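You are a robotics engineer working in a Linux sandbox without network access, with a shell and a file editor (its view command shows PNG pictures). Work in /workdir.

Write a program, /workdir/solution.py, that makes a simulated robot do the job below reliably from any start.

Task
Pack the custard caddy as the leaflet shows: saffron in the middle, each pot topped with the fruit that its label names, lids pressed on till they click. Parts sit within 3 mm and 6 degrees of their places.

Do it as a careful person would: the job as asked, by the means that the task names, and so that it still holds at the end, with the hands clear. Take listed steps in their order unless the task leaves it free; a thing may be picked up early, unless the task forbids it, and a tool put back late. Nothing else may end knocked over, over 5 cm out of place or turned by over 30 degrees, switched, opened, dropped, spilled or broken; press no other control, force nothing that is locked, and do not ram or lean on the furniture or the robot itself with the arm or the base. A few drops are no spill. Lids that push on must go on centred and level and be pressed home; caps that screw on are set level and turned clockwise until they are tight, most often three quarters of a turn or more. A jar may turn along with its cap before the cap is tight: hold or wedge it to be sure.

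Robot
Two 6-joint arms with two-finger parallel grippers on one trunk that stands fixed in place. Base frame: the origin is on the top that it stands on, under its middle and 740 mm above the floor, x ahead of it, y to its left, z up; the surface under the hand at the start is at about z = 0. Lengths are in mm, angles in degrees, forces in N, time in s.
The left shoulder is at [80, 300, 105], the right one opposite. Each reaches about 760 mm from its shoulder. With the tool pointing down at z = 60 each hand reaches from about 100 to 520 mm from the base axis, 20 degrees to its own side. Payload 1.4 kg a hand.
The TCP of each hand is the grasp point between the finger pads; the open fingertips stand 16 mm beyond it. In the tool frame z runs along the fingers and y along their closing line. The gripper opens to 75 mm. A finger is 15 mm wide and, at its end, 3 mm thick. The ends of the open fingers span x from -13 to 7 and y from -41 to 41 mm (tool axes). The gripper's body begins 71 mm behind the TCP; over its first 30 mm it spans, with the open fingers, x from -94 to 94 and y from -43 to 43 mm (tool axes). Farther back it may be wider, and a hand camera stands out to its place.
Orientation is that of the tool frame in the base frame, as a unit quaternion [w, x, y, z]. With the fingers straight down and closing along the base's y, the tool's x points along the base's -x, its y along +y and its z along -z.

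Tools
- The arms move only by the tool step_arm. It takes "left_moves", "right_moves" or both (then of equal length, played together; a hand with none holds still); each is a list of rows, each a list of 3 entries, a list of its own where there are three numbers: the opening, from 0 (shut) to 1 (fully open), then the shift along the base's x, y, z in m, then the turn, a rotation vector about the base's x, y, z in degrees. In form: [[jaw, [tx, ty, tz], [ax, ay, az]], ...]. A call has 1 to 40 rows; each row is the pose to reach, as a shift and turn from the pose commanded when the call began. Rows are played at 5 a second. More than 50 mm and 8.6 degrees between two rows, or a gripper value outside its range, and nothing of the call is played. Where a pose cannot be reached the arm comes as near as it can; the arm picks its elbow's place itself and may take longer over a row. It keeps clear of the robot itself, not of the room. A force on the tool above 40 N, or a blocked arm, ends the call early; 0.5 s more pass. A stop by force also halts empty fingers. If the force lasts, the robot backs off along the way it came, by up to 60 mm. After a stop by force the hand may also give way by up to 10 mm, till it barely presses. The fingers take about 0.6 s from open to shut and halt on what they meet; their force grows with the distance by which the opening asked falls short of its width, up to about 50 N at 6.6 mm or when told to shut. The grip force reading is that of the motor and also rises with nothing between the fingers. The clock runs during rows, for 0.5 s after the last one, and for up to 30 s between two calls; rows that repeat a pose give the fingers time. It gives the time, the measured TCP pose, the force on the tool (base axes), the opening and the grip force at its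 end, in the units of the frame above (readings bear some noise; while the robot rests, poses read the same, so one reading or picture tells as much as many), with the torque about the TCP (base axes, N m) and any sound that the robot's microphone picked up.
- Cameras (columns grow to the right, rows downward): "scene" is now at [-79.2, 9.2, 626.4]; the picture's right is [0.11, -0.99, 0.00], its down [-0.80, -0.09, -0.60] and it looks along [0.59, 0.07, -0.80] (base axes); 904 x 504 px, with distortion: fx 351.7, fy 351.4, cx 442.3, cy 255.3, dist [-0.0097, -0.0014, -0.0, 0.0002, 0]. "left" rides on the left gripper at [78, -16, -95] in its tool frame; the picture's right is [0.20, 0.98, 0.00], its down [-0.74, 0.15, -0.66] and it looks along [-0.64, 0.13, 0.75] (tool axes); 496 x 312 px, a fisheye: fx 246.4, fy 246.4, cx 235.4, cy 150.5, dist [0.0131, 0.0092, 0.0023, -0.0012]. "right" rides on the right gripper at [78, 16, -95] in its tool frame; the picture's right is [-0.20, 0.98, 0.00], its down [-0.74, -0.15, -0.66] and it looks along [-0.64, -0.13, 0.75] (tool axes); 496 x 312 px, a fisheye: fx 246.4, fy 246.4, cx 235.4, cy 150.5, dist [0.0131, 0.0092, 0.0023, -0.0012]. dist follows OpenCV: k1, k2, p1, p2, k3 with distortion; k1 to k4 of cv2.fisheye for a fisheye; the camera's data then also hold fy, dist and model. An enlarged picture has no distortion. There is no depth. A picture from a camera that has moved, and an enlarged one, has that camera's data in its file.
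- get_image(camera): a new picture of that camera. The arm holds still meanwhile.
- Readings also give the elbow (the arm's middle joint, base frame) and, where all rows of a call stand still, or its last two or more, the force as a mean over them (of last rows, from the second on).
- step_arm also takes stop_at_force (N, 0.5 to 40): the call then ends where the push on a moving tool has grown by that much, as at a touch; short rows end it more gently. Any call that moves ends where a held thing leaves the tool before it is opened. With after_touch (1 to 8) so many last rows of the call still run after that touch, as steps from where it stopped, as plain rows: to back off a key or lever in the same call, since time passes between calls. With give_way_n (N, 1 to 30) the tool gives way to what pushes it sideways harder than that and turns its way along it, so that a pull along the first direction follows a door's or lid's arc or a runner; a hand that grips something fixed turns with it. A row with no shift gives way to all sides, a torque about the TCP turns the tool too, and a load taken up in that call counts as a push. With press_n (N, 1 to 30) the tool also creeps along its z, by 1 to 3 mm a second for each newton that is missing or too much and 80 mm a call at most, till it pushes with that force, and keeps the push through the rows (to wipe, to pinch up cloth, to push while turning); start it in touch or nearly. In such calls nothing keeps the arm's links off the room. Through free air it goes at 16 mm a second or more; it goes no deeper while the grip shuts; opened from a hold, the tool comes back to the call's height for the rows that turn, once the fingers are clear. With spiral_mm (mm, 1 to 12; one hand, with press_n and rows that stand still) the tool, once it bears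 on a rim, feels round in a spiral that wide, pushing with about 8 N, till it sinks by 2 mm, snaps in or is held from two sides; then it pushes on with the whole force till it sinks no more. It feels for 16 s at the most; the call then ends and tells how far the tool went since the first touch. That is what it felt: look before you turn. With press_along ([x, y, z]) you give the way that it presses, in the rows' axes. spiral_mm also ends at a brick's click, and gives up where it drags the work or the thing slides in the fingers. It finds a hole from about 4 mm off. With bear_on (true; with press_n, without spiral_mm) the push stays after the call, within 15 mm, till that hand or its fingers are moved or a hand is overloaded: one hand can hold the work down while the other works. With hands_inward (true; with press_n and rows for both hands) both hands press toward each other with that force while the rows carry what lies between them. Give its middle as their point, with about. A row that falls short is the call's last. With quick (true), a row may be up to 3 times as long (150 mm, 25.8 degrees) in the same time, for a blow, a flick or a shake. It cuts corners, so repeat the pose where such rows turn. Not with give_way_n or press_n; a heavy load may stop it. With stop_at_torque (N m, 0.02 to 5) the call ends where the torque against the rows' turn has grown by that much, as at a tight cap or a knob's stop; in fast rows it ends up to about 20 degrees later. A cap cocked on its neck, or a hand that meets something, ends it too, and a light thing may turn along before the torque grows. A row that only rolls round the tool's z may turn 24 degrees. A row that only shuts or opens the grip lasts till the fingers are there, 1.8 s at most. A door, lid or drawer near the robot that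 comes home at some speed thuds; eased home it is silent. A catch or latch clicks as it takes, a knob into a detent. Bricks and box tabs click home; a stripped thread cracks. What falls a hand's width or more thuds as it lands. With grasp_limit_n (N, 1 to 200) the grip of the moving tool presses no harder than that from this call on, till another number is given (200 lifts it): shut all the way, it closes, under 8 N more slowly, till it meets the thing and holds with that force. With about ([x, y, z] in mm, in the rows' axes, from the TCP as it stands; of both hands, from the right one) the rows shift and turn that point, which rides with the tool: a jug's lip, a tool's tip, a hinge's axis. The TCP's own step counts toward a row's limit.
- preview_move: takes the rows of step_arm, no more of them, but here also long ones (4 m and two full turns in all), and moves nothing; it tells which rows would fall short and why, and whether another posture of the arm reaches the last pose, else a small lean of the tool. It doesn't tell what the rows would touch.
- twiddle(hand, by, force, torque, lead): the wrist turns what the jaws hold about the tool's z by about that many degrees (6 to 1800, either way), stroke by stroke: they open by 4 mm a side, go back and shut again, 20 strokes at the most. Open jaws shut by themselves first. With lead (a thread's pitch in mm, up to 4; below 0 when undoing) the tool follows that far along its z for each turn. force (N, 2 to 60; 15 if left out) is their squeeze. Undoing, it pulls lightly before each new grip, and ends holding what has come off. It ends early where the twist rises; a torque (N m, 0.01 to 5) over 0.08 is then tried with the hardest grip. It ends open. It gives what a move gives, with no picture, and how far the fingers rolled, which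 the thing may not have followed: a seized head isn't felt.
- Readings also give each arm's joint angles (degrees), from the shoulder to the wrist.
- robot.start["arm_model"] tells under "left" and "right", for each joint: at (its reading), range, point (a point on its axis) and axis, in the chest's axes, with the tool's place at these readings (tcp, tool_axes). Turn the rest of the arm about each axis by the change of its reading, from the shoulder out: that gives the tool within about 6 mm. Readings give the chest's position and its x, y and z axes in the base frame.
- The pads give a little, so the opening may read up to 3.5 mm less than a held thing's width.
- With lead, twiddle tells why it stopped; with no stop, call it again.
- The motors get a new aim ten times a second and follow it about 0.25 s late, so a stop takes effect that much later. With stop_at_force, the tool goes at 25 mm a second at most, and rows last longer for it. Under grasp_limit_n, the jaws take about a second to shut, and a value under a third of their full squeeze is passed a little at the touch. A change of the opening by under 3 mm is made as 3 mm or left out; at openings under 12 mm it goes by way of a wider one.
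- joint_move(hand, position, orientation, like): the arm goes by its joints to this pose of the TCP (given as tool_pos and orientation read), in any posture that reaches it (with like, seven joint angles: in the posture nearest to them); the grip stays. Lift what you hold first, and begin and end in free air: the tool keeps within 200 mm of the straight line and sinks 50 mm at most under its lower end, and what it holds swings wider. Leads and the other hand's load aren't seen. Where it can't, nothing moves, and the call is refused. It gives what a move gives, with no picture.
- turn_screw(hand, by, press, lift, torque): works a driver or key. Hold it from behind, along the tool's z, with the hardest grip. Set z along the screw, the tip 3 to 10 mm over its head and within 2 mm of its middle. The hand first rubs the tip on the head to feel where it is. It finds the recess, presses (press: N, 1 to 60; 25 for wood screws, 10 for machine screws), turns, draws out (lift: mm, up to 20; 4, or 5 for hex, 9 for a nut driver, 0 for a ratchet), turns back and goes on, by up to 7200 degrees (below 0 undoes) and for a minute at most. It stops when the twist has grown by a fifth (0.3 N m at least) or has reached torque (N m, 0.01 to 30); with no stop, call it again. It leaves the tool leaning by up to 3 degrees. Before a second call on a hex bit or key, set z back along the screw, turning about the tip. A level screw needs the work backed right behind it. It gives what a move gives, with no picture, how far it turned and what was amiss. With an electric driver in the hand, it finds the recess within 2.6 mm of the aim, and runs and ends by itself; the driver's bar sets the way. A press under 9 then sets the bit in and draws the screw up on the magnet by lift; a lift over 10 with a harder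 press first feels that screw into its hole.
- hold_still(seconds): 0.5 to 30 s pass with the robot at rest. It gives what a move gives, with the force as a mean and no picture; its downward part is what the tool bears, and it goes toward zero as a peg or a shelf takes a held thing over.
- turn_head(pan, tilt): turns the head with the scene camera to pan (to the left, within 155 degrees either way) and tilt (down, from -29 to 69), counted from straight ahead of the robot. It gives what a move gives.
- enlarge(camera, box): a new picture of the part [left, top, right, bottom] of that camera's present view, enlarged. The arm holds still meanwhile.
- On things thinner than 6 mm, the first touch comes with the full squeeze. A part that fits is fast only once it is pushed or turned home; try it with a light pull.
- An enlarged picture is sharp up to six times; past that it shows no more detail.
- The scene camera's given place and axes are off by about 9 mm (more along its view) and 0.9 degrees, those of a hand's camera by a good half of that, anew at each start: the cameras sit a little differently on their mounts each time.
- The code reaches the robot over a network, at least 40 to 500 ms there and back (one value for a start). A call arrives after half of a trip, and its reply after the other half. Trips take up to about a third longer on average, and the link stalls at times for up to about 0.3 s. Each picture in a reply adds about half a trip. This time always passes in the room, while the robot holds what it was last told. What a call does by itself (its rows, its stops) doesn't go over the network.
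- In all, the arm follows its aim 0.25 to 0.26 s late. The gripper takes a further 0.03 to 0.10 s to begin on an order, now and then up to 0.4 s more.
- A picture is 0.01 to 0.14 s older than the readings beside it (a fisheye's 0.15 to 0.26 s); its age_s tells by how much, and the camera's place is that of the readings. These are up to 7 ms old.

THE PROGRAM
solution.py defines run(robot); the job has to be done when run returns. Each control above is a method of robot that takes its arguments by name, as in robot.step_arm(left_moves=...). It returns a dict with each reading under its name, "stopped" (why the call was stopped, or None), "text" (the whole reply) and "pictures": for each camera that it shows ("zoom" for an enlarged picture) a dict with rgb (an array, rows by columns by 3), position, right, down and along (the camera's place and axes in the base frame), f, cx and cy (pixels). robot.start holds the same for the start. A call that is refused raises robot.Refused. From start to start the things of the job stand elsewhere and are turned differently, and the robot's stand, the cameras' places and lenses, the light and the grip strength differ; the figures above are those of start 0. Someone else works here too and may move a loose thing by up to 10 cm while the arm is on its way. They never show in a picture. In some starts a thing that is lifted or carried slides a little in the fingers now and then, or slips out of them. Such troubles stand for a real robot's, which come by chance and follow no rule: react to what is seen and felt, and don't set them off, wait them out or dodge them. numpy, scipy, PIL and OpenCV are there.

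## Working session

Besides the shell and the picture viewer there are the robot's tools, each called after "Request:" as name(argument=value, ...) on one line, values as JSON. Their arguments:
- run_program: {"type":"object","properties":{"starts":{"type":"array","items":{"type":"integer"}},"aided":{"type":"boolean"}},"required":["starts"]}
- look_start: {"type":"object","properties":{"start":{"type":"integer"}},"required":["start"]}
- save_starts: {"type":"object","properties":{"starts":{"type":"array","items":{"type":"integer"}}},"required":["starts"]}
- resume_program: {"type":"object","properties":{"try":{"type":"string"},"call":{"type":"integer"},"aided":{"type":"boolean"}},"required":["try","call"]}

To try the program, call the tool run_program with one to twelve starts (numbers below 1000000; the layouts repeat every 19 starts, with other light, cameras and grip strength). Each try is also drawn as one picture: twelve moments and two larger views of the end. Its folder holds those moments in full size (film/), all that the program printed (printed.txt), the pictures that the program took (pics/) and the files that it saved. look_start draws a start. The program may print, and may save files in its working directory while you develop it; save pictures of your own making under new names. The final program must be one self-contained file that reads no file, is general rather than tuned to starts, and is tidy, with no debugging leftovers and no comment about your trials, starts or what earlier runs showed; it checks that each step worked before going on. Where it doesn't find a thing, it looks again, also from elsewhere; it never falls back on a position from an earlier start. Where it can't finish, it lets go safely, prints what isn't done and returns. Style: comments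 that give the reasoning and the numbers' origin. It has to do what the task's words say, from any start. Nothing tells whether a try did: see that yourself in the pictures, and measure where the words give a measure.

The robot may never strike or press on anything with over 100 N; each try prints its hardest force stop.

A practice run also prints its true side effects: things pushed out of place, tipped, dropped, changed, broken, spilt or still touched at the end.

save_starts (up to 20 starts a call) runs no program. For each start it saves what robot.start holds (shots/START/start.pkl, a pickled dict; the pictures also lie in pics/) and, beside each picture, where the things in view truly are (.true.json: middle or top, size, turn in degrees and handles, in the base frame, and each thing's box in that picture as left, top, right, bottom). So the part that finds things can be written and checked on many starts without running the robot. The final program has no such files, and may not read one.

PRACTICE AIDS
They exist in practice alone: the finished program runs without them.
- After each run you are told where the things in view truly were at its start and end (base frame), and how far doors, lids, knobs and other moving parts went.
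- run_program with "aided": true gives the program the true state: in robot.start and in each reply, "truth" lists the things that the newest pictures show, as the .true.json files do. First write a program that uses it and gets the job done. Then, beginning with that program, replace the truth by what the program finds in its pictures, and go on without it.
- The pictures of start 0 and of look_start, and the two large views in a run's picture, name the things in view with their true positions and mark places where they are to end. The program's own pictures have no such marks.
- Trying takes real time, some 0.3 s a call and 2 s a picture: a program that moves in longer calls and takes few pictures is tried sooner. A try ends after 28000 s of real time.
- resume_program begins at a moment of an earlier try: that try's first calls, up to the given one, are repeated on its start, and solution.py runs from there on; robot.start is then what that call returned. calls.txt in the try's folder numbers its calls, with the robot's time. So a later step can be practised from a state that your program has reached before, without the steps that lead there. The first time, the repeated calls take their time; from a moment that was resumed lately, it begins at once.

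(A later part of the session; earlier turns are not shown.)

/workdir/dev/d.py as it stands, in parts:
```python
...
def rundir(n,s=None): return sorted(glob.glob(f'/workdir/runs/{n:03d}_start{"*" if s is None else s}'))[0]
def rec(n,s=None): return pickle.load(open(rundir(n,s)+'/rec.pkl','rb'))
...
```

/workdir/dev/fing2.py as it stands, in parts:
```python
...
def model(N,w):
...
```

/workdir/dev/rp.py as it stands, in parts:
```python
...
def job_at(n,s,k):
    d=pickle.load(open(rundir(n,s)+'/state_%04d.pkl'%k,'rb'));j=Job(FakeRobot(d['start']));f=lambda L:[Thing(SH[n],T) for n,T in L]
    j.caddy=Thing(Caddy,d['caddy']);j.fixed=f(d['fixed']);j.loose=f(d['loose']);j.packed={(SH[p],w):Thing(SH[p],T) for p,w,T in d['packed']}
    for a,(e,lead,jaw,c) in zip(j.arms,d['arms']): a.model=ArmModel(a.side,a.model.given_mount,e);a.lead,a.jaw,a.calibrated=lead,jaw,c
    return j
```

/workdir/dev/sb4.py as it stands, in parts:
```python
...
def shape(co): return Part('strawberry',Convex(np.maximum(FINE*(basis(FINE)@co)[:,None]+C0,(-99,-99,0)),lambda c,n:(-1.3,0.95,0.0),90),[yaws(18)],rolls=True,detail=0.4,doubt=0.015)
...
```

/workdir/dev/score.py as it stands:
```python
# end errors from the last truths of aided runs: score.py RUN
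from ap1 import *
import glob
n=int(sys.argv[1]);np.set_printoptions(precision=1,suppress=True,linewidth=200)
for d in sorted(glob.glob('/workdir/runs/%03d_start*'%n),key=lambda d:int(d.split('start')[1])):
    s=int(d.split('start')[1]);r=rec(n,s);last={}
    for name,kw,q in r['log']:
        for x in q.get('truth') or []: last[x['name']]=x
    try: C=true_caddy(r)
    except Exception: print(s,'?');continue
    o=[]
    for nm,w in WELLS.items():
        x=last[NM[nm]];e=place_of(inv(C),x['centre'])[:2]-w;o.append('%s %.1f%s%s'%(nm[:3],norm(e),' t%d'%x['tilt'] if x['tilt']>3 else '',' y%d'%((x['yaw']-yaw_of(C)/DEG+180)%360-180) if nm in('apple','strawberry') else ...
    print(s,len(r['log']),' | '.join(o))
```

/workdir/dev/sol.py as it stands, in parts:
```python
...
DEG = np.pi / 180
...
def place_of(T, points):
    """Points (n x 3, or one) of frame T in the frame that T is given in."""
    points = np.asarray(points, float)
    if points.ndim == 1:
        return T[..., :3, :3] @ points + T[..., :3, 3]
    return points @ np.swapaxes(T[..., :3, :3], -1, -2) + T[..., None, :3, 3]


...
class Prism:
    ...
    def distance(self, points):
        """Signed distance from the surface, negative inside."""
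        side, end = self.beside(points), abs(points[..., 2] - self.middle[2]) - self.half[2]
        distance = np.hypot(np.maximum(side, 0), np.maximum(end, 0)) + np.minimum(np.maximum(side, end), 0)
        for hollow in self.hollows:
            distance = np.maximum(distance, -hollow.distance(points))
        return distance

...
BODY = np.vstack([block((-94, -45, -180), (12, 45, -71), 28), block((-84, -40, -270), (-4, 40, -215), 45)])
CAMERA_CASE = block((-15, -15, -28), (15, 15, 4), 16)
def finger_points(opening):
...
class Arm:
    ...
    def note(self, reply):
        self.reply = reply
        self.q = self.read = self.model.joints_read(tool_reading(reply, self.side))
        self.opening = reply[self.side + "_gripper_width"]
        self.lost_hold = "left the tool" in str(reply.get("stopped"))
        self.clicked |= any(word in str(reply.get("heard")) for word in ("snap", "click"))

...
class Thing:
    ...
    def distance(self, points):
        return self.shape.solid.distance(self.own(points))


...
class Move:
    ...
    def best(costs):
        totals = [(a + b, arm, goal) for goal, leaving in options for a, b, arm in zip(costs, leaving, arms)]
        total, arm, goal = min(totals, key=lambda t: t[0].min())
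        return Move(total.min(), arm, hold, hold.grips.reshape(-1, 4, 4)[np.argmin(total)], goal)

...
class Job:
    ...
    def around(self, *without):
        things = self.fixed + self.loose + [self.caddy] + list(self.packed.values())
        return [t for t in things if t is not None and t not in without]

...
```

Request:
run_program(starts=[270,272,280,291,262,263,264,265], aided=true)

```text
start 270: the program ran to its end; ended at 967 s after 595 calls; force stops 0; side effects: none; picture: runs/062_start270/film.png
truly, at the start (base frame, mm): custard caddy middle [362.0, -56.0, 15.0], turned -93.0 degrees; saffron tin middle [372.0, 399.0, 20.0], turned 7.0 degrees; custard pot middle [252.0, 318.0, 37.0], turned 38.0 degrees; custard pot middle [318.0, 221.0, 37.0], turned 90.0 degrees; custard pot middle [447.0, 324.0, 37.0], turned 102.0 degrees; custard pot middle [409.0, 197.0, 37.0], turned -148.0 degrees; ripe strawberry middle [188.0, -218.0, 14.0], turned 104.0 degrees; seedless grape middle [479.0, -416.0, 21.0], turned 100.0 degrees; apple piece middle [445.0, -478.0, 11.0], turned -21.0 degrees; banana slice middle [468.0, 76.0, 14.0], turned 175.0 degrees; dome lid middle [314.0, -361.0, 32.0], turned 70.0 degrees; dome lid middle [327.0, -477.0, 22.0], turned 154.0 degrees; dome lid middle [423.0, -311.0, 32.0], turned 90.0 degrees; dome lid middle [377.0, -216.0, 32.0], turned 169.0 degrees; lid board middle [373.0, -315.0, 5.0], turned -90.0 degrees; pot board middle [368.0, 225.0, 5.0], turned -90.0 degrees
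truly, at the end (base frame, mm): custard caddy middle [362.0, -56.0, 15.0], turned -93.0 degrees; saffron tin middle [365.0, -56.0, 31.0], turned -77.0 degrees; custard pot middle [317.0, -4.0, 38.0], turned 124.0 degrees; custard pot middle [311.0, -104.0, 38.0], turned 76.0 degrees; custard pot middle [416.0, -10.0, 38.0], turned 109.0 degrees; custard pot middle [412.0, -109.0, 38.0], turned -151.0 degrees; ripe strawberry middle [318.0, -4.0, 69.0], turned -92.0 degrees; seedless grape middle [312.0, -103.0, 66.0], turned -56.0 degrees; apple piece middle [417.0, -10.0, 66.0], turned -92.0 degrees; banana slice middle [412.0, -109.0, 63.0], turned -156.0 degrees; dome lid middle [411.0, -109.0, 80.0], turned 135.0 degrees; dome lid middle [416.0, -10.0, 79.0], turned -105.0 degrees; dome lid middle [317.0, -4.0, 79.0], turned 103.0 degrees; dome lid middle [311.0, -104.0, 79.0], turned -100.0 degrees; lid board middle [373.0, -315.0, 5.0], turned -90.0 degrees; pot board middle [368.0, 225.0, 5.0], turned -90.0 degrees
Starting afresh: the lid doesn't sit in the fingers as it should.
Starting afresh: the lid isn't where it was.
Starting afresh: something is in the fingers' way at the lid.
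The caddy is packed.
calls 595 real 865 cpu 157

start 272: the program ran to its end; ended at 1034 s after 645 calls; force stops 0; side effects: none; picture: runs/062_start272/film.png
truly, at the start (base frame, mm): custard caddy middle [364.0, 85.0, 15.0], turned -84.0 degrees; saffron tin middle [454.0, -62.0, 30.0], turned -4.0 degrees; custard pot middle [289.0, 553.0, 27.0], turned 175.0 degrees; custard pot middle [318.0, 387.0, 37.0], turned -10.0 degrees; custard pot middle [394.0, 554.0, 27.0], turned 20.0 degrees; custard pot middle [422.0, 413.0, 37.0], turned -113.0 degrees; ripe strawberry middle [199.0, -100.0, 14.0], turned -5.0 degrees; seedless grape middle [373.0, 226.0, 11.0], turned -179.0 degrees; apple piece middle [498.0, -217.0, 18.0], turned 18.0 degrees; banana slice middle [231.0, 454.0, 14.0], turned -94.0 degrees; dome lid middle [337.0, -214.0, 32.0], turned -105.0 degrees; dome lid middle [351.0, -362.0, 22.0], turned 58.0 degrees; dome lid middle [418.0, -171.0, 32.0], turned 90.0 degrees; dome lid middle [491.0, -310.0, 27.0], turned -68.0 degrees; lemon wedge middle [368.0, 283.0, 20.0], turned 175.0 degrees; pot board middle [368.0, 375.0, 5.0], turned -90.0 degrees
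truly, at the end (base frame, mm): custard caddy middle [364.0, 85.0, 15.0], turned -84.0 degrees; saffron tin middle [366.0, 86.0, 31.0], turned 38.0 degrees; custard pot middle [411.0, 141.0, 38.0], turned 170.0 degrees; custard pot middle [421.0, 41.0, 38.0], turned -15.0 degrees; custard pot middle [312.0, 130.0, 38.0], turned -5.0 degrees; custard pot middle [321.0, 32.0, 38.0], turned -143.0 degrees; ripe strawberry middle [312.0, 131.0, 69.0], turned -85.0 degrees; seedless grape middle [321.0, 31.0, 66.0], turned -153.0 degrees; apple piece middle [410.0, 140.0, 66.0], turned -84.0 degrees; banana slice middle [422.0, 40.0, 63.0], turned -98.0 degrees; dome lid middle [421.0, 41.0, 79.0], turned -105.0 degrees; dome lid middle [321.0, 32.0, 79.0], turned 63.0 degrees; dome lid middle [312.0, 130.0, 79.0], turned 105.0 degrees; dome lid middle [411.0, 141.0, 79.0], turned 28.0 degrees; pot board middle [368.0, 375.0, 5.0], turned -90.0 degrees; lemon wedge middle [368.0, 282.0, 20.0], turned 175.0 degrees
Starting afresh: the right arm was stopped: something is in its way.
Starting afresh: the tin isn't where it was.
The caddy is packed.
calls 645 real 879 cpu 169

start 280: the program ran to its end; ended at 759 s after 466 calls; force stops 0; side effects: none; picture: runs/062_start280/film.png
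truly, at the start (base frame, mm): custard caddy middle [346.0, 10.0, 15.0], turned -72.0 degrees; saffron tin middle [370.0, 455.0, 20.0], turned 173.0 degrees; custard pot middle [274.0, 222.0, 37.0], turned 91.0 degrees; custard pot middle [318.0, 303.0, 37.0], turned 90.0 degrees; custard pot middle [526.0, 277.0, 27.0], turned -12.0 degrees; custard pot middle [418.0, 303.0, 37.0], turned 90.0 degrees; ripe strawberry middle [202.0, -156.0, 14.0], turned -143.0 degrees; seedless grape middle [401.0, -371.0, 21.0], turned -175.0 degrees; apple piece middle [512.0, -365.0, 11.0], turned -176.0 degrees; banana slice middle [460.0, 158.0, 14.0], turned 176.0 degrees; dome lid middle [325.0, -278.0, 32.0], turned -76.0 degrees; dome lid middle [521.0, -270.0, 22.0], turned -143.0 degrees; dome lid middle [412.0, -279.0, 32.0], turned 84.0 degrees; dome lid middle [372.0, -452.0, 22.0], turned 40.0 degrees; pot board middle [368.0, 307.0, 5.0], turned -90.0 degrees; lid board middle [363.0, -271.0, 5.0], turned -91.0 degrees
truly, at the end (base frame, mm): custard caddy middle [346.0, 10.0, 15.0], turned -72.0 degrees; saffron tin middle [349.0, 11.0, 31.0], turned 116.0 degrees; custard pot middle [316.0, -52.0, 38.0], turned 89.0 degrees; custard pot middle [381.0, 74.0, 38.0], turned 108.0 degrees; custard pot middle [286.0, 43.0, 38.0], turned -34.0 degrees; custard pot middle [411.0, -22.0, 38.0], turned 93.0 degrees; ripe strawberry middle [286.0, 43.0, 69.0], turned -74.0 degrees; seedless grape middle [317.0, -53.0, 66.0], turned -129.0 degrees; apple piece middle [383.0, 73.0, 66.0], turned -73.0 degrees; banana slice middle [412.0, -23.0, 63.0], turned 11.0 degrees; dome lid middle [286.0, 43.0, 80.0], turned -63.0 degrees; dome lid middle [316.0, -52.0,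 79.0], turned -85.0 degrees; dome lid middle [411.0, -22.0, 79.0], turned 63.0 degrees; dome lid middle [381.0, 74.0, 80.0], turned 137.0 degrees; pot board middle [367.0, 306.0, 5.0], turned -90.0 degrees; lid board middle [363.0, -271.0, 5.0], turned -91.0 degrees
The caddy is packed.
calls 466 real 610 cpu 75

start 291: the program ran to its end; ended at 949 s after 601 calls; force stops 0; side effects: none; picture: runs/062_start291/film.png
truly, at the start (base frame, mm): custard caddy middle [364.0, 85.0, 15.0], turned -84.0 degrees; saffron tin middle [454.0, -62.0, 30.0], turned -4.0 degrees; custard pot middle [289.0, 553.0, 27.0], turned 175.0 degrees; custard pot middle [318.0, 387.0, 37.0], turned -10.0 degrees; custard pot middle [394.0, 554.0, 27.0], turned 20.0 degrees; custard pot middle [422.0, 413.0, 37.0], turned -113.0 degrees; ripe strawberry middle [199.0, -100.0, 14.0], turned -5.0 degrees; seedless grape middle [373.0, 226.0, 11.0], turned -179.0 degrees; apple piece middle [498.0, -217.0, 18.0], turned 18.0 degrees; banana slice middle [231.0, 454.0, 14.0], turned -94.0 degrees; dome lid middle [337.0, -214.0, 32.0], turned -105.0 degrees; dome lid middle [351.0, -362.0, 22.0], turned 58.0 degrees; dome lid middle [418.0, -171.0, 32.0], turned 90.0 degrees; dome lid middle [491.0, -310.0, 27.0], turned -68.0 degrees; lemon wedge middle [368.0, 283.0, 20.0], turned 175.0 degrees; pot board middle [368.0, 375.0, 5.0], turned -90.0 degrees
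truly, at the end (base frame, mm): custard caddy middle [364.0, 85.0, 15.0], turned -84.0 degrees; saffron tin middle [366.0, 86.0, 31.0], turned 8.0 degrees; custard pot middle [411.0, 140.0, 38.0], turned 175.0 degrees; custard pot middle [421.0, 41.0, 38.0], turned -59.0 degrees; custard pot middle [312.0, 130.0, 38.0], turned -4.0 degrees; custard pot middle [321.0, 31.0, 38.0], turned -147.0 degrees; ripe strawberry middle [312.0, 130.0, 69.0], turned -82.0 degrees; seedless grape middle [322.0, 31.0, 66.0], turned -140.0 degrees; apple piece middle [412.0, 142.0, 66.0], turned -83.0 degrees; banana slice middle [420.0, 41.0, 63.0], turned -113.0 degrees; dome lid middle [421.0, 41.0, 79.0], turned -124.0 degrees; dome lid middle [312.0, 130.0, 79.0], turned 135.0 degrees; dome lid middle [321.0, 31.0, 79.0], turned 97.0 degrees; dome lid middle [411.0, 140.0, 79.0], turned -3.0 degrees; pot board middle [368.0, 375.0, 5.0], turned -90.0 degrees; lemon wedge middle [368.0, 282.0, 20.0], turned 175.0 degrees
Starting afresh: the lid won't go in.
The caddy is packed.
calls 601 real 833 cpu 141

start 262: the program ran to its end; ended at 1012 s after 554 calls; force stops 0; side effects: none; picture: runs/062_start262/film.png
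truly, at the start (base frame, mm): custard caddy middle [335.0, -2.0, 15.0], turned -98.0 degrees; saffron tin middle [224.0, 179.0, 20.0], turned 83.0 degrees; custard pot middle [276.0, 440.0, 27.0], turned -172.0 degrees; custard pot middle [318.0, 271.0, 37.0], turned 90.0 degrees; custard pot middle [506.0, 282.0, 32.0], turned -33.0 degrees; custard pot middle [399.0, 268.0, 37.0], turned 116.0 degrees; ripe strawberry middle [210.0, -202.0, 14.0], turned 138.0 degrees; seedless grape middle [451.0, -350.0, 21.0], turned -53.0 degrees; apple piece middle [502.0, -389.0, 15.0], turned -103.0 degrees; banana slice middle [261.0, 272.0, 18.0], turned 102.0 degrees; dome lid middle [328.0, -249.0, 32.0], turned -87.0 degrees; dome lid middle [383.0, -414.0, 30.0], turned -5.0 degrees; dome lid middle [418.0, -271.0, 32.0], turned 90.0 degrees; dome lid middle [525.0, -293.0, 22.0], turned 17.0 degrees; pot board middle [368.0, 275.0, 5.0], turned -90.0 degrees; lid board middle [368.0, -275.0, 5.0], turned -90.0 degrees
truly, at the end (base frame, mm): custard caddy middle [335.0, -2.0, 15.0], turned -98.0 degrees; saffron tin middle [337.0, -2.0, 31.0], turned -71.0 degrees; custard pot middle [379.0, -59.0, 38.0], turned 34.0 degrees; custard pot middle [281.0, -45.0, 38.0], turned -28.0 degrees; custard pot middle [294.0, 55.0, 38.0], turned -90.0 degrees; custard pot middle [394.0, 40.0, 38.0], turned 122.0 degrees; ripe strawberry middle [294.0, 54.0, 69.0], turned -101.0 degrees; seedless grape middle [279.0, -45.0, 66.0], turned 14.0 degrees; apple piece middle [394.0, 41.0, 66.0], turned -98.0 degrees; banana slice middle [379.0, -58.0, 63.0], turned 98.0 degrees; dome lid middle [294.0, 55.0, 79.0], turned -74.0 degrees; dome lid middle [394.0, 40.0, 80.0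], turned 117.0 degrees; dome lid middle [380.0, -59.0, 80.0], turned 62.0 degrees; dome lid middle [281.0, -45.0, 79.0], turned 39.0 degrees; pot board middle [368.0, 274.0, 5.0], turned -90.0 degrees; lid board middle [368.0, -275.0, 5.0], turned -90.0 degrees
Starting afresh: something is in the fingers' way at the banana.
The caddy is packed.
calls 554 real 840 cpu 156

start 263: the program ran to its end; ended at 1280 s after 695 calls; force stops 0; side effects: none; picture: runs/062_start263/film.png
truly, at the start (base frame, mm): custard caddy middle [314.0, -109.0, 15.0], turned 177.0 degrees; saffron tin middle [454.0, 66.0, 30.0], turned -88.0 degrees; custard pot middle [414.0, 321.0, 27.0], turned 153.0 degrees; custard pot middle [320.0, 148.0, 37.0], turned 92.0 degrees; custard pot middle [512.0, 186.0, 32.0], turned 150.0 degrees; custard pot middle [417.0, 199.0, 37.0], turned 166.0 degrees; ripe strawberry middle [288.0, -285.0, 24.0], turned 90.0 degrees; seedless grape middle [218.0, -378.0, 11.0], turned -25.0 degrees; apple piece middle [235.0, -320.0, 16.0], turned -92.0 degrees; banana slice middle [235.0, 258.0, 14.0], turned 75.0 degrees; dome lid middle [318.0, -371.0, 32.0], turned 90.0 degrees; dome lid middle [354.0, -551.0, 22.0], turned -101.0 degrees; dome lid middle [418.0, -371.0, 32.0], turned 90.0 degrees; dome lid middle [354.0, -444.0, 32.0], turned -179.0 degrees; lid board middle [368.0, -375.0, 5.0], turned -90.0 degrees; pot board middle [370.0, 154.0, 5.0], turned -88.0 degrees
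truly, at the end (base frame, mm): custard caddy middle [314.0, -109.0, 15.0], turned 177.0 degrees; saffron tin middle [314.0, -112.0, 31.0], turned -140.0 degrees; custard pot middle [366.0, -65.0, 38.0], turned 150.0 degrees; custard pot middle [361.0, -165.0, 38.0], turned 64.0 degrees; custard pot middle [267.0, -59.0, 38.0], turned 123.0 degrees; custard pot middle [261.0, -158.0, 38.0], turned 88.0 degrees; ripe strawberry middle [367.0, -64.0, 69.0], turned -178.0 degrees; seedless grape middle [267.0, -59.0, 66.0], turned -12.0 degrees; apple piece middle [361.0, -165.0, 66.0], turned 178.0 degrees; banana slice middle [261.0, -158.0, 63.0], turned 128.0 degrees; dome lid middle [366.0, -65.0, 79.0], turned 163.0 degrees; dome lid middle [261.0, -158.0, 79.0], turned -129.0 degrees; dome lid middle [267.0, -59.0, 79.0], turned 112.0 degrees; dome lid middle [361.0, -165.0, 79.0], turned 158.0 degrees; lid board middle [368.0, -375.0, 5.0], turned -90.0 degrees; pot board middle [383.0, 161.0, 5.0], turned -85.0 degrees
Starting afresh: something is in the fingers' way at the banana.
Starting afresh: something is in the fingers' way at the banana.
The caddy is packed.
calls 695 real 1018 cpu 221

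start 264: the program ran to its end; ended at 1071 s after 640 calls; force stops 0; side effects: none; picture: runs/062_start264/film.png
truly, at the start (base frame, mm): custard caddy middle [317.0, 0.0, 15.0], turned -90.0 degrees; saffron tin middle [214.0, 129.0, 25.0], turned 175.0 degrees; custard pot middle [483.0, 284.0, 27.0], turned -61.0 degrees; custard pot middle [268.0, 271.0, 37.0], turned 90.0 degrees; custard pot middle [355.0, 416.0, 34.0], turned 64.0 degrees; custard pot middle [361.0, 320.0, 37.0], turned 13.0 degrees; ripe strawberry middle [164.0, -107.0, 14.0], turned 43.0 degrees; seedless grape middle [221.0, -129.0, 11.0], turned -79.0 degrees; apple piece middle [171.0, -162.0, 11.0], turned 165.0 degrees; banana slice middle [265.0, 400.0, 18.0], turned -91.0 degrees; dome lid middle [268.0, -271.0, 32.0], turned 90.0 degrees; dome lid middle [285.0, -399.0, 32.0], turned -61.0 degrees; dome lid middle [368.0, -271.0, 32.0], turned 90.0 degrees; dome lid middle [371.0, -160.0, 32.0], turned -90.0 degrees; pot board middle [318.0, 275.0, 5.0], turned -90.0 degrees; lid board middle [318.0, -275.0, 5.0], turned -90.0 degrees
truly, at the end (base frame, mm): custard caddy middle [318.0, 0.0, 15.0], turned -90.0 degrees; saffron tin middle [320.0, -1.0, 31.0], turned -120.0 degrees; custard pot middle [369.0, 50.0, 38.0], turned -151.0 degrees; custard pot middle [269.0, -50.0, 38.0], turned -180.0 degrees; custard pot middle [269.0, 51.0, 38.0], turned -65.0 degrees; custard pot middle [369.0, -50.0, 38.0], turned -52.0 degrees; ripe strawberry middle [270.0, 50.0, 69.0], turned -94.0 degrees; seedless grape middle [270.0, -50.0, 66.0], turned -114.0 degrees; apple piece middle [370.0, 50.0, 66.0], turned -90.0 degrees; banana slice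 middle [371.0, -50.0, 63.0], turned 36.0 degrees; dome lid middle [269.0, -50.0, 79.0], turned 110.0 degrees; dome lid middle [369.0, -50.0, 79.0], turned -86.0 degrees; dome lid middle [270.0, 51.0, 80.0], turned 105.0 degrees; dome lid middle [369.0, 50.0, 79.0], turned -10.0 degrees; pot board middle [318.0, 283.0, 5.0], turned -89.0 degrees; lid board middle [318.0, -275.0, 5.0], turned -90.0 degrees
Starting afresh: something is in the fingers' way at the banana.
Starting afresh: something is in the fingers' way at the banana.
Starting afresh: something is in the fingers' way at the banana.
The caddy is packed.
calls 640 real 939 cpu 210

start 265: the program ran to its end; ended at 1276 s after 734 calls; force stops 0; side effects: none; picture: runs/062_start265/film.png
truly, at the start (base frame, mm): custard caddy middle [349.0, 67.0, 15.0], turned 180.0 degrees; saffron tin middle [398.0, 233.0, 30.0], turned -90.0 degrees; custard pot middle [384.0, 471.0, 33.0], turned 86.0 degrees; custard pot middle [258.0, 311.0, 37.0], turned 45.0 degrees; custard pot middle [268.0, 501.0, 27.0], turned 80.0 degrees; custard pot middle [368.0, 321.0, 37.0], turned 90.0 degrees; ripe strawberry middle [147.0, -161.0, 14.0], turned -19.0 degrees; seedless grape middle [207.0, -81.0, 21.0], turned 168.0 degrees; apple piece middle [201.0, -140.0, 21.0], turned 101.0 degrees; dome lid middle [264.0, -221.0, 32.0], turned -8.0 degrees; dome lid middle [234.0, -308.0, 32.0], turned -55.0 degrees; dome lid middle [366.0, -201.0, 32.0], turned 89.0 degrees; dome lid middle [350.0, -102.0, 32.0], turned -131.0 degrees; pot board middle [318.0, 325.0, 5.0], turned -90.0 degrees; lemon wedge middle [318.0, 233.0, 20.0], turned 175.0 degrees; lid board middle [315.0, -204.0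, 5.0], turned -91.0 degrees
truly, at the end (base frame, mm): custard caddy middle [349.0, 67.0, 15.0], turned 180.0 degrees; saffron tin middle [350.0, 65.0, 31.0], turned -106.0 degrees; custard pot middle [299.0, 115.0, 38.0], turned -15.0 degrees; custard pot middle [299.0, 15.0, 38.0], turned 28.0 degrees; custard pot middle [399.0, 114.0, 38.0], turned -160.0 degrees; custard pot middle [399.0, 15.0, 38.0], turned 80.0 degrees; ripe strawberry middle [401.0, 115.0, 69.0], turned -179.0 degrees; seedless grape middle [298.0, 115.0, 66.0], turned -178.0 degrees; apple piece middle [399.0, 14.0, 66.0], turned -180.0 degrees; banana slice middle [299.0, 14.0, 63.0], turned 131.0 degrees; dome lid middle [399.0, 15.0, 80.0], turned -22.0 degrees; dome lid middle [299.0, 15.0, 79.0], turned -45.0 degrees; dome lid middle [298.0, 115.0, 80.0], turned 163.0 degrees; dome lid middle [399.0, 114.0, 79.0], turned -110.0 degrees; pot board middle [319.0, 329.0, 5.0], turned -91.0 degrees; lemon wedge middle [317.0, 236.0, 20.0], turned 174.0 degrees
Starting afresh: the tin isn't where it was.
Starting afresh: something is in the fingers' way at the banana.
Starting afresh: something is in the fingers' way at the banana.
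The caddy is packed.
calls 734 real 1050 cpu 253
```

```bash
cd /workdir/dev && python score.py 62; for s in 262 263 264 265; do echo == $s; grep -n "banana\|seeds\|TROUBLE" ../runs/062_start$s/trace.txt | cut -d: -f2- | grep -v "in hand\|survey" | cut -c1-150; done
```

```text
262 554 app 0.8 y0 | ban 1.0 t180 | str 0.7 y-2 | gra 1.6
263 695 app 0.5 y1 | ban 0.7 t180 | str 0.9 y5 | gra 0.2
264 640 app 0.5 y0 | ban 1.8 t180 | str 0.5 y-3 | gra 0.9
265 734 app 0.7 y0 | ban 0.8 t180 | str 2.0 y1 | gra 1.1
270 595 app 0.7 y1 | ban 0.8 | str 1.2 y1 | gra 1.0
272 645 app 1.3 y0 | ban 1.5 | str 0.5 y0 | gra 0.5
280 466 app 2.0 y0 | ban 1.4 | str 0.4 y-1 | gra 1.4
291 601 app 2.0 y1 | ban 1.0 | str 0.6 y2 | gra 0.6
== 262
87 plan pot banana cost 4.3 left final (True, True, 0) lean 15 at [277. 448.  27.]
273 plan banana banana cost 8.6 left final (True, True, 0) lean 15 at [261. 280.  18.]
277 inspect banana sc 0.79 sh 1.00 d [2.1 0.2 0.8] [ 0.6 -0.  -0. ] tilt 1
277 seeds [0.0, 0.02, -1.0]
279 inspect banana sc 0.91 sh 1.00 d [-0.4  0.3 -0.1] [178.6  -0.    0.5] tilt 0
279 seeds [0.0, -0.01, -1.0]
281 inspect banana sc 0.90 sh 1.00 d [-0.3  0.5  0.3] [ 0.3 -0.1  0. ] tilt 180
285 inspect banana sc 0.93 sh 1.00 d [-0.5 -0.2 -0.1] [-0.1  0.  -0. ] tilt 180
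293 plan banana banana cost 15.8 left final (True, True, 0) lean 45 at [345. 285.  25.]
295 inspect banana sc 0.82 sh 1.00 d [-0.7 -2.2  1.6] [ 0.8 -0.  -0.6] tilt 89
295 seeds [0.01, 1.0, 0.01]
299 inspect banana sc 0.86 sh 1.00 d [1.  0.6 0.9] [ 0.8 -0.  -0.4] tilt 88
299 seeds [0.02, 1.0, 0.03]
301 inspect banana sc 0.86 sh 1.00 d [-0.4 -1.5  0.5] [-0.7  0.   0.1] tilt 89
304 TROUBLE something is in the fingers' way at the banana
321 pinpoint banana [344. 281.  25.] t90 -> t89 value 0.88 TRUE off [3. 0. 3.] t90
338 plan banana banana cost 21.5 left final (True, True, 4) lean 52 at [346. 281.  27.]
340 inspect banana sc 0.90 sh 1.00 d [-1.3  1.8 -1.1] [-0.1 -1.3 -0.5] tilt 89
340 seeds [0.02, 1.0, -0.01]
343 inspect banana sc 0.86 sh 1.00 d [0.9 0.1 0.6] [-177.4    2.8    0. ] tilt 92
343 seeds [0.01, 1.0, 0.03]
348 inspect banana sc 0.82 sh 1.00 d [-4.4 -0.1 -2.2] [178.9  -0.6  -0. ] tilt 91
348 seeds [-0.0, 1.0, 0.01]
352 inspect banana sc 0.81 sh 1.00 d [ 4.4 -0.9  1.1] [  0.2 179.9   2. ] tilt 89
352 seeds [0.01, 1.0, 0.01]
354 inspect banana sc 0.82 sh 1.00 d [-0.3 -1.5  1.2] [ 0.   0.  -0.1] tilt 89
359 inspect banana sc 0.86 sh 0.86 d [-0.6  0.3 -0.8] [-0.4  0.  -0.4] tilt 90
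378 placed banana sc 0.78 sh 0.89 d [-0.8  2.3 -0.6] [-1.1 -0.6 -0. ] tilt 1 (0.78 0.79) TRUE tilt 180 z [55.0, 71.0] local [49.3 48.9 63. ] yaw -164 
382 placed banana sc 0.69 sh 1.00 d [-0.8  1.  -0. ] [-1.4 -0.9 -0. ] tilt 2 (0.69 0.70) TRUE tilt 180 z [55.0, 71.0] local [49.3 48.9 63. ] yaw -164 
482 plan lid banana cost 4.4 right final (True, True, 0) lean 15 at [ 416. -263.   31.]
== 263
114 plan pot banana cost 4.9 left final (True, True, 0) lean 22 at [411. 194.  37.]
375 plan banana banana cost 20.9 left final (False, True, 0) lean 8 at [228. 250.  14.]
379 inspect banana sc 0.87 sh 1.00 d [-1.3  0.4  1.4] [-0.3 -0.7 -0.2] tilt 31
379 seeds [0.51, 0.05, -0.86]
381 inspect banana sc 0.80 sh 1.00 d [-0.8 -0.4  0.6] [156.3  -0.9  87.9] tilt 28
381 seeds [0.47, 0.04, -0.88]
383 inspect banana sc 0.67 sh 1.00 d [ 0.6 -0.1  1.1] [-0.2 -1.8 -0.2] tilt 150
389 inspect banana sc 0.77 sh 1.00 d [-1.1  0.2  1. ] [-0.3  2.9 -0.1] tilt 153
393 inspect banana sc 0.77 sh 1.00 d [ 0.2 -0.3  0.1] [0.1 0.2 0.1] tilt 153
402 plan banana banana cost 14.4 left final (True, True, 0) lean 45 at [300. 150.  25.]
404 inspect banana sc 0.84 sh 1.00 d [-0.2  1.5  0.8] [   1.6    1.2 -178.9] tilt 89
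404 seeds [-0.69, -0.72, -0.02]
407 inspect banana sc 0.81 sh 1.00 d [0.7 1.5 0.9] [-1.2  1.2 -0.6] tilt 90
407 seeds [-0.7, -0.71, 0.01]
409 inspect banana sc 0.83 sh 1.00 d [0.2 1.1 0.5] [ 0.2 -0.2  0. ] tilt 90
416 TROUBLE something is in the fingers' way at the banana
434 pinpoint banana [305. 153.  25.] t90 -> t90 value 0.81 TRUE off [-4. -0.  1.] t90
450 plan banana banana cost 37.8 left final (False, True, 1) lean 68 at [304. 152.  25.]
453 inspect banana sc 0.77 sh 1.00 d [0.3 0.8 0.1] [1.6 2.3 0. ] tilt 90
453 seeds [-0.69, -0.72, 0.01]
457 inspect banana sc 0.82 sh 1.00 d [0.3 1.1 1.1] [ 0.  -0.   0.1] tilt 90
457 seeds [-0.69, -0.72, 0.01]
459 inspect banana sc 0.86 sh 1.00 d [-0.1  0.2  1.1] [-1.   0.9 -0.3] tilt 88
465 TROUBLE something is in the fingers' way at the banana
483 pinpoint banana [314. 156.  25.] t90 -> t90 value 0.89 TRUE off [-3.  0.  1.] t90
499 plan banana banana cost 30.7 left final (False, True, 3) lean 60 at [313. 156.  25.]
502 inspect banana sc 0.76 sh 1.00 d [0.2 0.4 0. ] [-0.7  0.6 -0.2] tilt 91
502 seeds [-0.68, -0.74, 0.01]
505 inspect banana sc 0.72 sh 1.00 d [-0.4 -0.2  1.1] [ 124.6 -116.1  -52.1] tilt 93
505 seeds [-0.67, -0.74, 0.05]
508 inspect banana sc 0.86 sh 1.00 d [ 0.8  2.1 -0.3] [ 2.2 -1.9  0.4] tilt 90
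508 seeds [-0.67, -0.74, -0.0]
511 inspect banana sc 0.79 sh 1.00 d [-0.5 -2.2  1.1] [ 133.2 -120.2    0.2] tilt 90
511 seeds [-0.67, -0.74, 0.01]
514 inspect banana sc 0.83 sh 1.00 d [ 0.2  1.6 -0.1] [ 0.3 -0.3  0. ] tilt 90
519 inspect banana sc 0.87 sh 1.00 d [ 0.4  0.6 -1.7] [ 1.2 -1.1  0.4] tilt 92
539 placed banana sc 0.84 sh 0.99 d [0.5 0.6 0.1] [-0.2  0.   0. ] tilt 0 (0.84 0.85) TRUE tilt 180 z [55.0, 71.0] local [50.4 49.2 63. ] yaw -49 seen
543 placed banana sc 0.56 sh 1.00 d [-0.2  0.9 -0. ] [-0.9 -0.7 -0. ] tilt 1 (0.56 0.59) TRUE tilt 180 z [55.0, 71.0] local [50.4 49.2 63. ] yaw -49 s
658 plan lid banana cost 3.6 right final (True, True, 0) lean 0 at [ 354. -557.   21.]
== 264
85 plan pot banana cost 3.6 left final (True, True, 0) lean 15 at [360. 329.  37.]
270 plan banana banana cost 9.0 left final (True, True, 0) lean 15 at [263. 408.  18.]
273 inspect banana sc 0.76 sh 1.00 d [1.5 2.3 1.3] [-0.7 -0.1 -0. ] tilt 1
273 seeds [0.0, -0.01, -1.0]
275 inspect banana sc 0.86 sh 1.00 d [-0.  -0.8 -0.1] [-179.7    0.    -0.6] tilt 0
275 seeds [0.0, -0.01, -1.0]
277 inspect banana sc 0.83 sh 1.00 d [-0.1  0.4  0.4] [ 0.2 -0.2  0. ] tilt 180
281 inspect banana sc 0.75 sh 1.00 d [-0.5  0.3 -0.3] [1.4 1.6 0. ] tilt 178
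289 plan banana banana cost 15.6 left final (True, True, 0) lean 45 at [405. 360.  25.]
291 inspect banana sc 0.84 sh 1.00 d [0.2 1.5 2.2] [   0.6   -0.7 -180. ] tilt 90
291 seeds [0.0, -1.0, 0.01]
295 inspect banana sc 0.85 sh 1.00 d [-0.4  1.2 -0.6] [   0.1 -179.6    1.1] tilt 90
295 seeds [0.0, -1.0, 0.0]
297 inspect banana sc 0.81 sh 1.00 d [-0.3  1.2  1.2] [0.2 0.  0.7] tilt 90
304 TROUBLE something is in the fingers' way at the banana
321 pinpoint banana [405. 364.  25.] t90 -> t90 value 0.80 TRUE off [-0.  0.  3.] t90
338 plan banana banana cost 18.4 left final (True, True, 1) lean 45 at [405. 364.  27.]
340 inspect banana sc 0.84 sh 1.00 d [-0.5  2.3 -0.6] [ 0.2 -1.8  0.2] tilt 90
340 seeds [0.02, -1.0, 0.0]
343 inspect banana sc 0.81 sh 1.00 d [ 0.8 -0.9  0.1] [ 0.   0.  -0.2] tilt 90
343 seeds [0.02, -1.0, 0.0]
345 inspect banana sc 0.77 sh 1.00 d [-0.6  1.5  1.2] [0.3 0.  0.4] tilt 90
353 TROUBLE something is in the fingers' way at the banana
370 pinpoint banana [404. 368.  25.] t90 -> t90 value 0.78 TRUE off [ 0. -1.  3.] t90
387 plan banana banana cost 37.4 left final (False, True, 3) lean 135 at [404. 367.  27.]
389 inspect banana sc 0.85 sh 1.00 d [-0.7  1.7  0.1] [-0.1 -0.  -0.1] tilt 90
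389 seeds [0.02, -1.0, 0.01]
392 inspect banana sc 0.84 sh 1.00 d [ 0.8 -0.7  0.2] [0.1 0.  0. ] tilt 90
392 seeds [0.02, -1.0, 0.01]
394 inspect banana sc 0.83 sh 1.00 d [-0.5  1.6  0.5] [0.4 0.  0.5] tilt 90
401 TROUBLE something is in the fingers' way at the banana
418 pinpoint banana [404. 371.  25.] t90 -> t90 value 0.85 TRUE off [-0.  2.  4.] t90
436 plan banana banana cost 24.1 left final (True, True, 4) lean 45 at [404. 373.  28.]
438 inspect banana sc 0.82 sh 1.00 d [-0.5  0.2 -1.2] [-0.8 24.5 -0.5] tilt 90
438 seeds [0.01, -1.0, 0.0]
441 inspect banana sc 0.82 sh 1.00 d [ 0.5 -1.  -0.3] [ 0.5  0.  -0.3] tilt 90
441 seeds [0.01, -1.0, -0.0]
443 inspect banana sc 0.79 sh 1.00 d [-0.1  2.3  0.7] [ 0.1 -0.   0.7] tilt 90
447 inspect banana sc 0.81 sh 1.00 d [-0.3 -1.2  0.7] [0.1 0.  0.3] tilt 90
467 placed banana sc 0.89 sh 0.90 d [1.2 0.1 0.2] [ 0.   0.3 -0. ] tilt 0 (0.89 0.88) TRUE tilt 180 z [55.0, 71.0] local [50.  52.5 63. ] yaw 126 seen
471 placed banana sc 0.67 sh 1.00 d [1.4 0.3 0. ] [-1.3 -0.6  0. ] tilt 1 (0.67 0.69) TRUE tilt 180 z [55.0, 71.0] local [50.  52.5 63. ] yaw 126 seen
568 plan lid banana cost 4.1 right final (True, True, 0) lean 8 at [ 282. -390.   31.]
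== 265
70 TROUBLE the tin isn't where it was
162 plan pot banana cost 2.4 left final (True, True, 0) lean 0 at [264. 319.  37.]
397 plan banana banana cost 7.7 left final (True, True, 0) lean 8 at [176. 401.   8.]
400 inspect banana sc 0.80 sh 1.00 d [-0.8  3.   0.7] [-0.1 -0.2  0. ] tilt 1
400 seeds [0.01, 0.0, -1.0]
402 inspect banana sc 0.85 sh 1.00 d [-2.5 -1.3  1.5] [ 0.6  4.2 -0. ] tilt 176
402 seeds [-0.06, 0.01, -1.0]
404 inspect banana sc 0.78 sh 1.00 d [ 0.   0.3 -1.9] [-179.4   -0.     6.9] tilt 1
404 seeds [-0.01, 0.02, -1.0]
406 inspect banana sc 0.82 sh 1.00 d [ 0.3 -0.8  0.3] [-0.1  0.1  0. ] tilt 179
410 TROUBLE something is in the fingers' way at the banana
427 pinpoint banana [180. 402.   8.] t0 -> t1 value 0.71 TRUE off [-4.  2.  2.] t0
442 plan banana banana cost 6.7 left final (True, True, 0) lean 8 at [177. 404.  10.]
445 inspect banana sc 0.85 sh 1.00 d [ 1.6  1.5 -0.2] [0.4 0.2 0. ] tilt 1
445 seeds [0.01, 0.01, -1.0]
447 inspect banana sc 0.83 sh 1.00 d [-1.3 -1.4  1.1] [2.8 1.7 0.1] tilt 177
447 seeds [-0.02, 0.05, -1.0]
449 inspect banana sc 0.81 sh 1.00 d [-0.  -0.2  0.9] [-0.4  1.2  0.1] tilt 177
452 inspect banana sc 0.75 sh 1.00 d [-1.   0.4  0.3] [-0.1  0.   0. ] tilt 177
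460 plan banana banana cost 16.3 left final (True, True, 0) lean 45 at [315. 330.  25.]
462 inspect banana sc 0.81 sh 1.00 d [-0.6 -1.2  0.7] [ -0.    1.4 179.7] tilt 89
462 seeds [0.01, 1.0, -0.02]
465 inspect banana sc 0.87 sh 1.00 d [-0.1 -0.4  0.2] [-178.5   -0.4   -0.5] tilt 91
465 seeds [-0.01, 1.0, 0.01]
467 inspect banana sc 0.87 sh 1.00 d [-0.  -0.5  0.5] [ 0.   0.  -0.3] tilt 89
471 TROUBLE something is in the fingers' way at the banana
488 pinpoint banana [317. 327.  25.] t90 -> t89 value 0.84 TRUE off [-2.  0.  2.] t90
503 plan banana banana cost 19.7 left final (True, True, 4) lean 52 at [316. 327.  26.]
505 inspect banana sc 0.85 sh 1.00 d [-1.9  2.  -0.2] [-0.6 -0.  -0.3] tilt 89
505 seeds [-0.0, 1.0, -0.02]
508 inspect banana sc 0.86 sh 1.00 d [ 0.6 -1.1  0.4] [ 2.2  0.  -0. ] tilt 89
508 seeds [-0.0, 1.0, 0.02]
510 inspect banana sc 0.82 sh 1.00 d [ 0.4 -1.2  0.6] [ 0.5  0.  -0.4] tilt 88
516 inspect banana sc 0.87 sh 1.00 d [-0.5 -0.9 -1. ] [-1.3  0.   0.2] tilt 90
544 placed banana sc 0.80 sh 1.00 d [ 4.4 -0.5 -3.1] [0.6 2.9 0. ] tilt 3 (0.57 0.80) TRUE tilt 180 z [55.0, 71.0] local [49.  56.5 63. ] yaw -84 seen
548 placed banana sc 0.61 sh 1.00 d [ 1.4 -5.9 -0. ] [ 0.8 -0.4 -0. ] tilt 1 (0.61 0.63) TRUE tilt 180 z [55.0, 71.0] local [49.  56.5 63. ] yaw -84 s
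548 plan banana banana cost 9.7 left final (True, True, 3) lean 15 at [305.  16.  64.]
551 inspect banana sc 0.73 sh 1.00 d [ 1.5 -1.2  0. ] [-0.9 -0.3 -0. ] tilt 1
551 seeds [-0.01, 0.0, 1.0]
555 inspect banana sc 0.73 sh 1.00 d [-1.1  1.  -0. ] [ 1.  -0.8  0. ] tilt 2
555 seeds [-0.03, -0.02, 1.0]
558 inspect banana sc 0.72 sh 1.00 d [-0.2 -0.2 -0. ] [ 0.3 -0.5  0. ] tilt 2
564 inspect banana sc 0.76 sh 1.00 d [-0.9  0.  -0.1] [-0.3  0.3 -0. ] tilt 2
586 placed banana sc 0.68 sh 1.00 d [-0.9 -0.5  0. ] [ 0.4  0.  -0. ] tilt 0 (0.68 0.67) TRUE tilt 180 z [55.0, 71.0] local [50.  50.5 63. ] yaw -49 s
590 placed banana sc 0.67 sh 1.00 d [-0.4 -0.1  0. ] [ 0.  -0.2  0. ] tilt 0 (0.67 0.71) TRUE tilt 180 z [55.0, 71.0] local [50.  50.5 63. ] yaw -49 s
696 plan lid banana cost 4.4 right final (True, True, 0) lean 15 at [ 241. -301.   31.]
```

```bash
cd /workdir/dev && cat raw.py; python raw.py 62 262 299 306 | cut -c1-330; python raw.py 62 264 295 305 | cut -c1-330; awk '$1>=289 && $1<=305' ../runs/062_start264/trace.txt | cut -c1-200
```

```text
# raw.py RUN START lo hi : replies
from rp import *
r=rec(int(sys.argv[1]),int(sys.argv[2]))
for k,(name,kw,q) in enumerate(r['log'],1):
    if int(sys.argv[3])<=k<=int(sys.argv[4]):
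        if name=='step_arm':
            side='left' if 'left_moves' in kw else 'right';m=kw[side+'_moves']
            print(k,side,len(m),'jaw %.1f'%(m[-1][0]*75),np.round(np.array(m[-1][1])*1000,1),{a:b for a,b in kw.items() if 'moves' not in a},'->',q[side+'_tool_pos'],'w',q[side+'_gripper_width'],'f',q[side+'_finger_force'],'F',q[side+'_force'],q.get('heard') or '',(q['stopped'] or '')[:70])
        else: print(k,name)
299 enlarge
300 left 3 jaw 48.2 [  1.2 -28.  -21.8] {} -> [343.0, 323.5, 69.7] w 48.1 f 0.0 F [0.5, 0.5, 0.5]  
301 enlarge
302 left 6 jaw 48.2 [ -1.4 -19.5 -21.1] {} -> [342.2, 304.8, 50.9] w 48.1 f 0.1 F [0.2, -0.1, 0.2]  
303 left 6 jaw 48.2 [ -1.  -16.6 -17.5] {} -> [342.1, 293.4, 39.5] w 47.8 f 0.0 F [-1.4, 5.6, 7.0]  
304 left 4 jaw 32.0 [1.2 1.7 2.4] {'grasp_limit_n': 6} -> [344.0, 292.4, 38.5] w 33.0 f 1.0 F [-0.3, 2.3, 2.5]  
305 left 16 jaw 32.0 [ 0.6  1.7 94.8] {} -> [343.8, 289.6, 126.7] w 32.8 f 0.1 F [-0.3, -0.6, -0.6]  
306 left 18 jaw 32.0 [-84.2  82.5 207.6] {} -> [259.8, 372.8, 335.4] w 32.8 f 0.1 F [-0.1, 1.0, -4.0]  
295 enlarge
296 left 4 jaw 48.2 [ -2.3  35.7 -32.5] {} -> [400.8, 307.9, 66.8] w 48.4 f 0.1 F [1.3, -1.6, -0.4]  
297 enlarge
298 left 6 jaw 48.2 [ -0.9  21.2 -21.2] {} -> [401.7, 328.8, 49.5] w 48.4 f 0.0 F [0.0, -1.1, 0.2]  
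299 left 3 jaw 48.2 [ 4.  -1.9  2.8] {} -> [404.7, 328.0, 49.5] w 48.4 f 0.0 F [-0.6, -1.2, 0.7]  
300 left 6 jaw 48.2 [ -3.4  17.8 -17.1] {} -> [404.0, 341.0, 39.0] w 48.2 f 0.0 F [3.9, -5.5, 2.5]  
301 left 3 jaw 48.2 [-1.2  2.8 -5.4] {} -> [403.3, 342.5, 37.3] w 48.4 f 0.1 F [-0.1, -4.3, 6.2]  
302 left 3 jaw 48.2 [ 0.1  1.8 -2.9] {} -> [403.8, 343.1, 36.7] w 48.4 f 0.1 F [-0.5, -4.2, 8.0]  
303 left 3 jaw 48.2 [ 0.4 -2.8  5.5] {} -> [403.7, 344.7, 37.2] w 48.2 f 0.1 F [2.5, -2.8, 4.2]  
304 left 4 jaw 32.0 [ 1.6 -1.5  3. ] {'grasp_limit_n': 6} -> [403.0, 346.5, 37.4] w 33.3 f 0.1 F [-1.7, -1.0, 1.6]  
305 left 16 jaw 32.0 [ 1.   1.6 96.3] {} -> [403.8, 349.1, 126.9] w 33.3 f 0.1 F [1.2, -0.3, 0.0]  
289 plan banana banana cost 15.6 left final (True, True, 0) lean 45 at [405. 360.  25.]
291 inspect banana sc 0.84 sh 1.00 d [0.2 1.5 2.2] [   0.6   -0.7 -180. ] tilt 90
291 seeds [0.0, -1.0, 0.01]
295 inspect banana sc 0.85 sh 1.00 d [-0.4  1.2 -0.6] [   0.1 -179.6    1.1] tilt 90
295 seeds [0.0, -1.0, 0.0]
297 inspect banana sc 0.81 sh 1.00 d [-0.3  1.2  1.2] [0.2 0.  0.7] tilt 90
304 TROUBLE something is in the fingers' way at the banana
```

```bash
cd /workdir/dev && cat > bl1.py <<'EOF'
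from rp import *
import glob
def go(n,s,k):
    d=rundir(n,s);ks=sorted(int(f[-8:-4]) for f in glob.glob(d+'/state_*.pkl'));j=job_at(n,s,max(x for x in ks if x<=k))
    r=rec(n,s);name,kw,q=r['log'][k-1];side='left' if 'left_moves' in kw else 'right';a=[a for a in j.arms if a.side==side][0];a.note(q)
    T=a.tool;print(s,k,side,'tool',T[:3,3].round(1),'z',T[:3,2].round(2),'x',T[:3,0].round(2),'q',(a.q/DEG).round(),'F',q[side+'_force'],'M',q[side+'_wrist_torque'])
    for nm,P in (('finger',finger_points(a.opening)),('body',BODY),('cam',place_of(a.model.mount,CAMERA_CASE))):
        W=place_of(T,P);best=(W[:,2].min(),'table',P[np.argmin(W[:,2])])
        for t in j.around():
            dd=t.distance(W)
            if dd.min()<best[0]: best=(dd.min(),t.shape.name,P[np.argmin(dd)])
        print('   ',nm,'%.1f'%best[0],best[1],best[2].round(1))
if __name__=='__main__':
  for a in sys.argv[2:]: go(int(sys.argv[1]),*map(int,a.split(':')))
EOF
python bl1.py 62 262:303 264:302 264:351 264:399 263:414 263:463 265:470 265:409
```

```text
262 303 left tool [344.  295.3  40.8] z [-0.01 -0.7  -0.72] x [ 0.01 -0.72  0.7 ] q [ 27.  26.  24.  63. -40. -57.] F [-1.4, 5.6, 7.0] M [0.9, -0.21, 0.4]
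    finger 8.0 banana [ -7.  -23.9  16.5]
    body 15.3 board [-94. -45. -71.]
    cam 122.3 banana [ 79.3 -20.1 -88.9]
264 302 left tool [405.1 353.   38.2] z [-0.    0.7  -0.71] x [-0.01  0.71  0.7 ] q [-17.  33.  12.  60.  42.  65.] F [-0.5, -4.2, 8.0] M [-1.11, 0.07, -0.07]
    finger 9.7 banana [ -0.5 -24.2  16.5]
    body 12.9 board [-94. -45. -71.]
    cam 117.0 banana [ 71.5 -23.6 -91.3]
264 351 left tool [404.4 357.7  38.8] z [-0.02  0.7  -0.71] x [-0.02  0.71  0.7 ] q [-16.  33.  12.  61.  42.  64.] F [-3.2, -1.6, 8.1] M [-0.99, -0.13, -0.27]
    finger 3.0 banana [-0.5 18.  16.5]
    body 12.9 board [-94. -45. -71.]
    cam 115.2 banana [ 71.5 -23.6 -91.3]
264 399 left tool [404.6 358.5  39.4] z [-0.01  0.71 -0.71] x [-0.03  0.71  0.71] q [-16.  33.  12.  60.  42.  64.] F [2.0, -4.1, 7.9] M [-0.94, 0.35, 0.12]
    finger 3.0 banana [ -0.5 -18.2  16.5]
    body 12.8 board [-94. -45. -71.]
    cam 115.6 banana [ 71.5 -23.6 -91.3]
263 414 left tool [295.1 144.3  37.7] z [ 0.51  0.49 -0.71] x [0.49 0.52 0.71] q [-58.  20.  33.  53.  42.  68.] F [-3.9, -1.6, 9.3] M [-1.05, 0.4, -0.34]
    finger 8.9 banana [ -0.5 -24.2  16.5]
    body 12.9 board [-94.  45. -71.]
    cam 126.0 banana [ 81.6 -14.9 -97.1]
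263 463 left tool [285.6 134.5  47.5] z [ 0.53  0.56 -0.63] x [0.44 0.45 0.77] q [-62.  25.  28.  62.  46.  60.] F [0.3, -1.1, -0.2] M [-0.01, -0.02, 0.01]
    finger 7.9 banana [-0.5 18.2 16.5]
    body 16.2 caddy [-94.   45.  -98.2]
    cam 138.8 banana [ 92.7 -17.1 -87.2]
265 470 left tool [313.8 341.5  38.7] z [ 0.01 -0.7  -0.72] x [ 0.01 -0.72  0.7 ] q [ 37.  27.  22.  70. -37. -44.] F [0.7, 4.0, 6.9] M [0.89, -0.15, 0.26]
    finger 8.6 banana [ -0.5 -24.2  16.5]
    body 14.1 board [-94.  45. -71.]
    cam 124.0 banana [ 78.3 -16.2 -95.2]
265 409 left tool [179.4 396.1  27.3] z [-0.15  0.62 -0.77] x [ 0.2  -0.74 -0.64] q [  9. -27.  60.  61.  37. -96.] F [0.7, -3.1, 7.6] M [0.04, -0.1, -0.05]
    finger 1.2 board [  6.  -27.2  16.5]
    body 23.0 plate [ 12.  45. -71.]
    cam 24.4 board [ 92.4  -3.9 -85.4]
```

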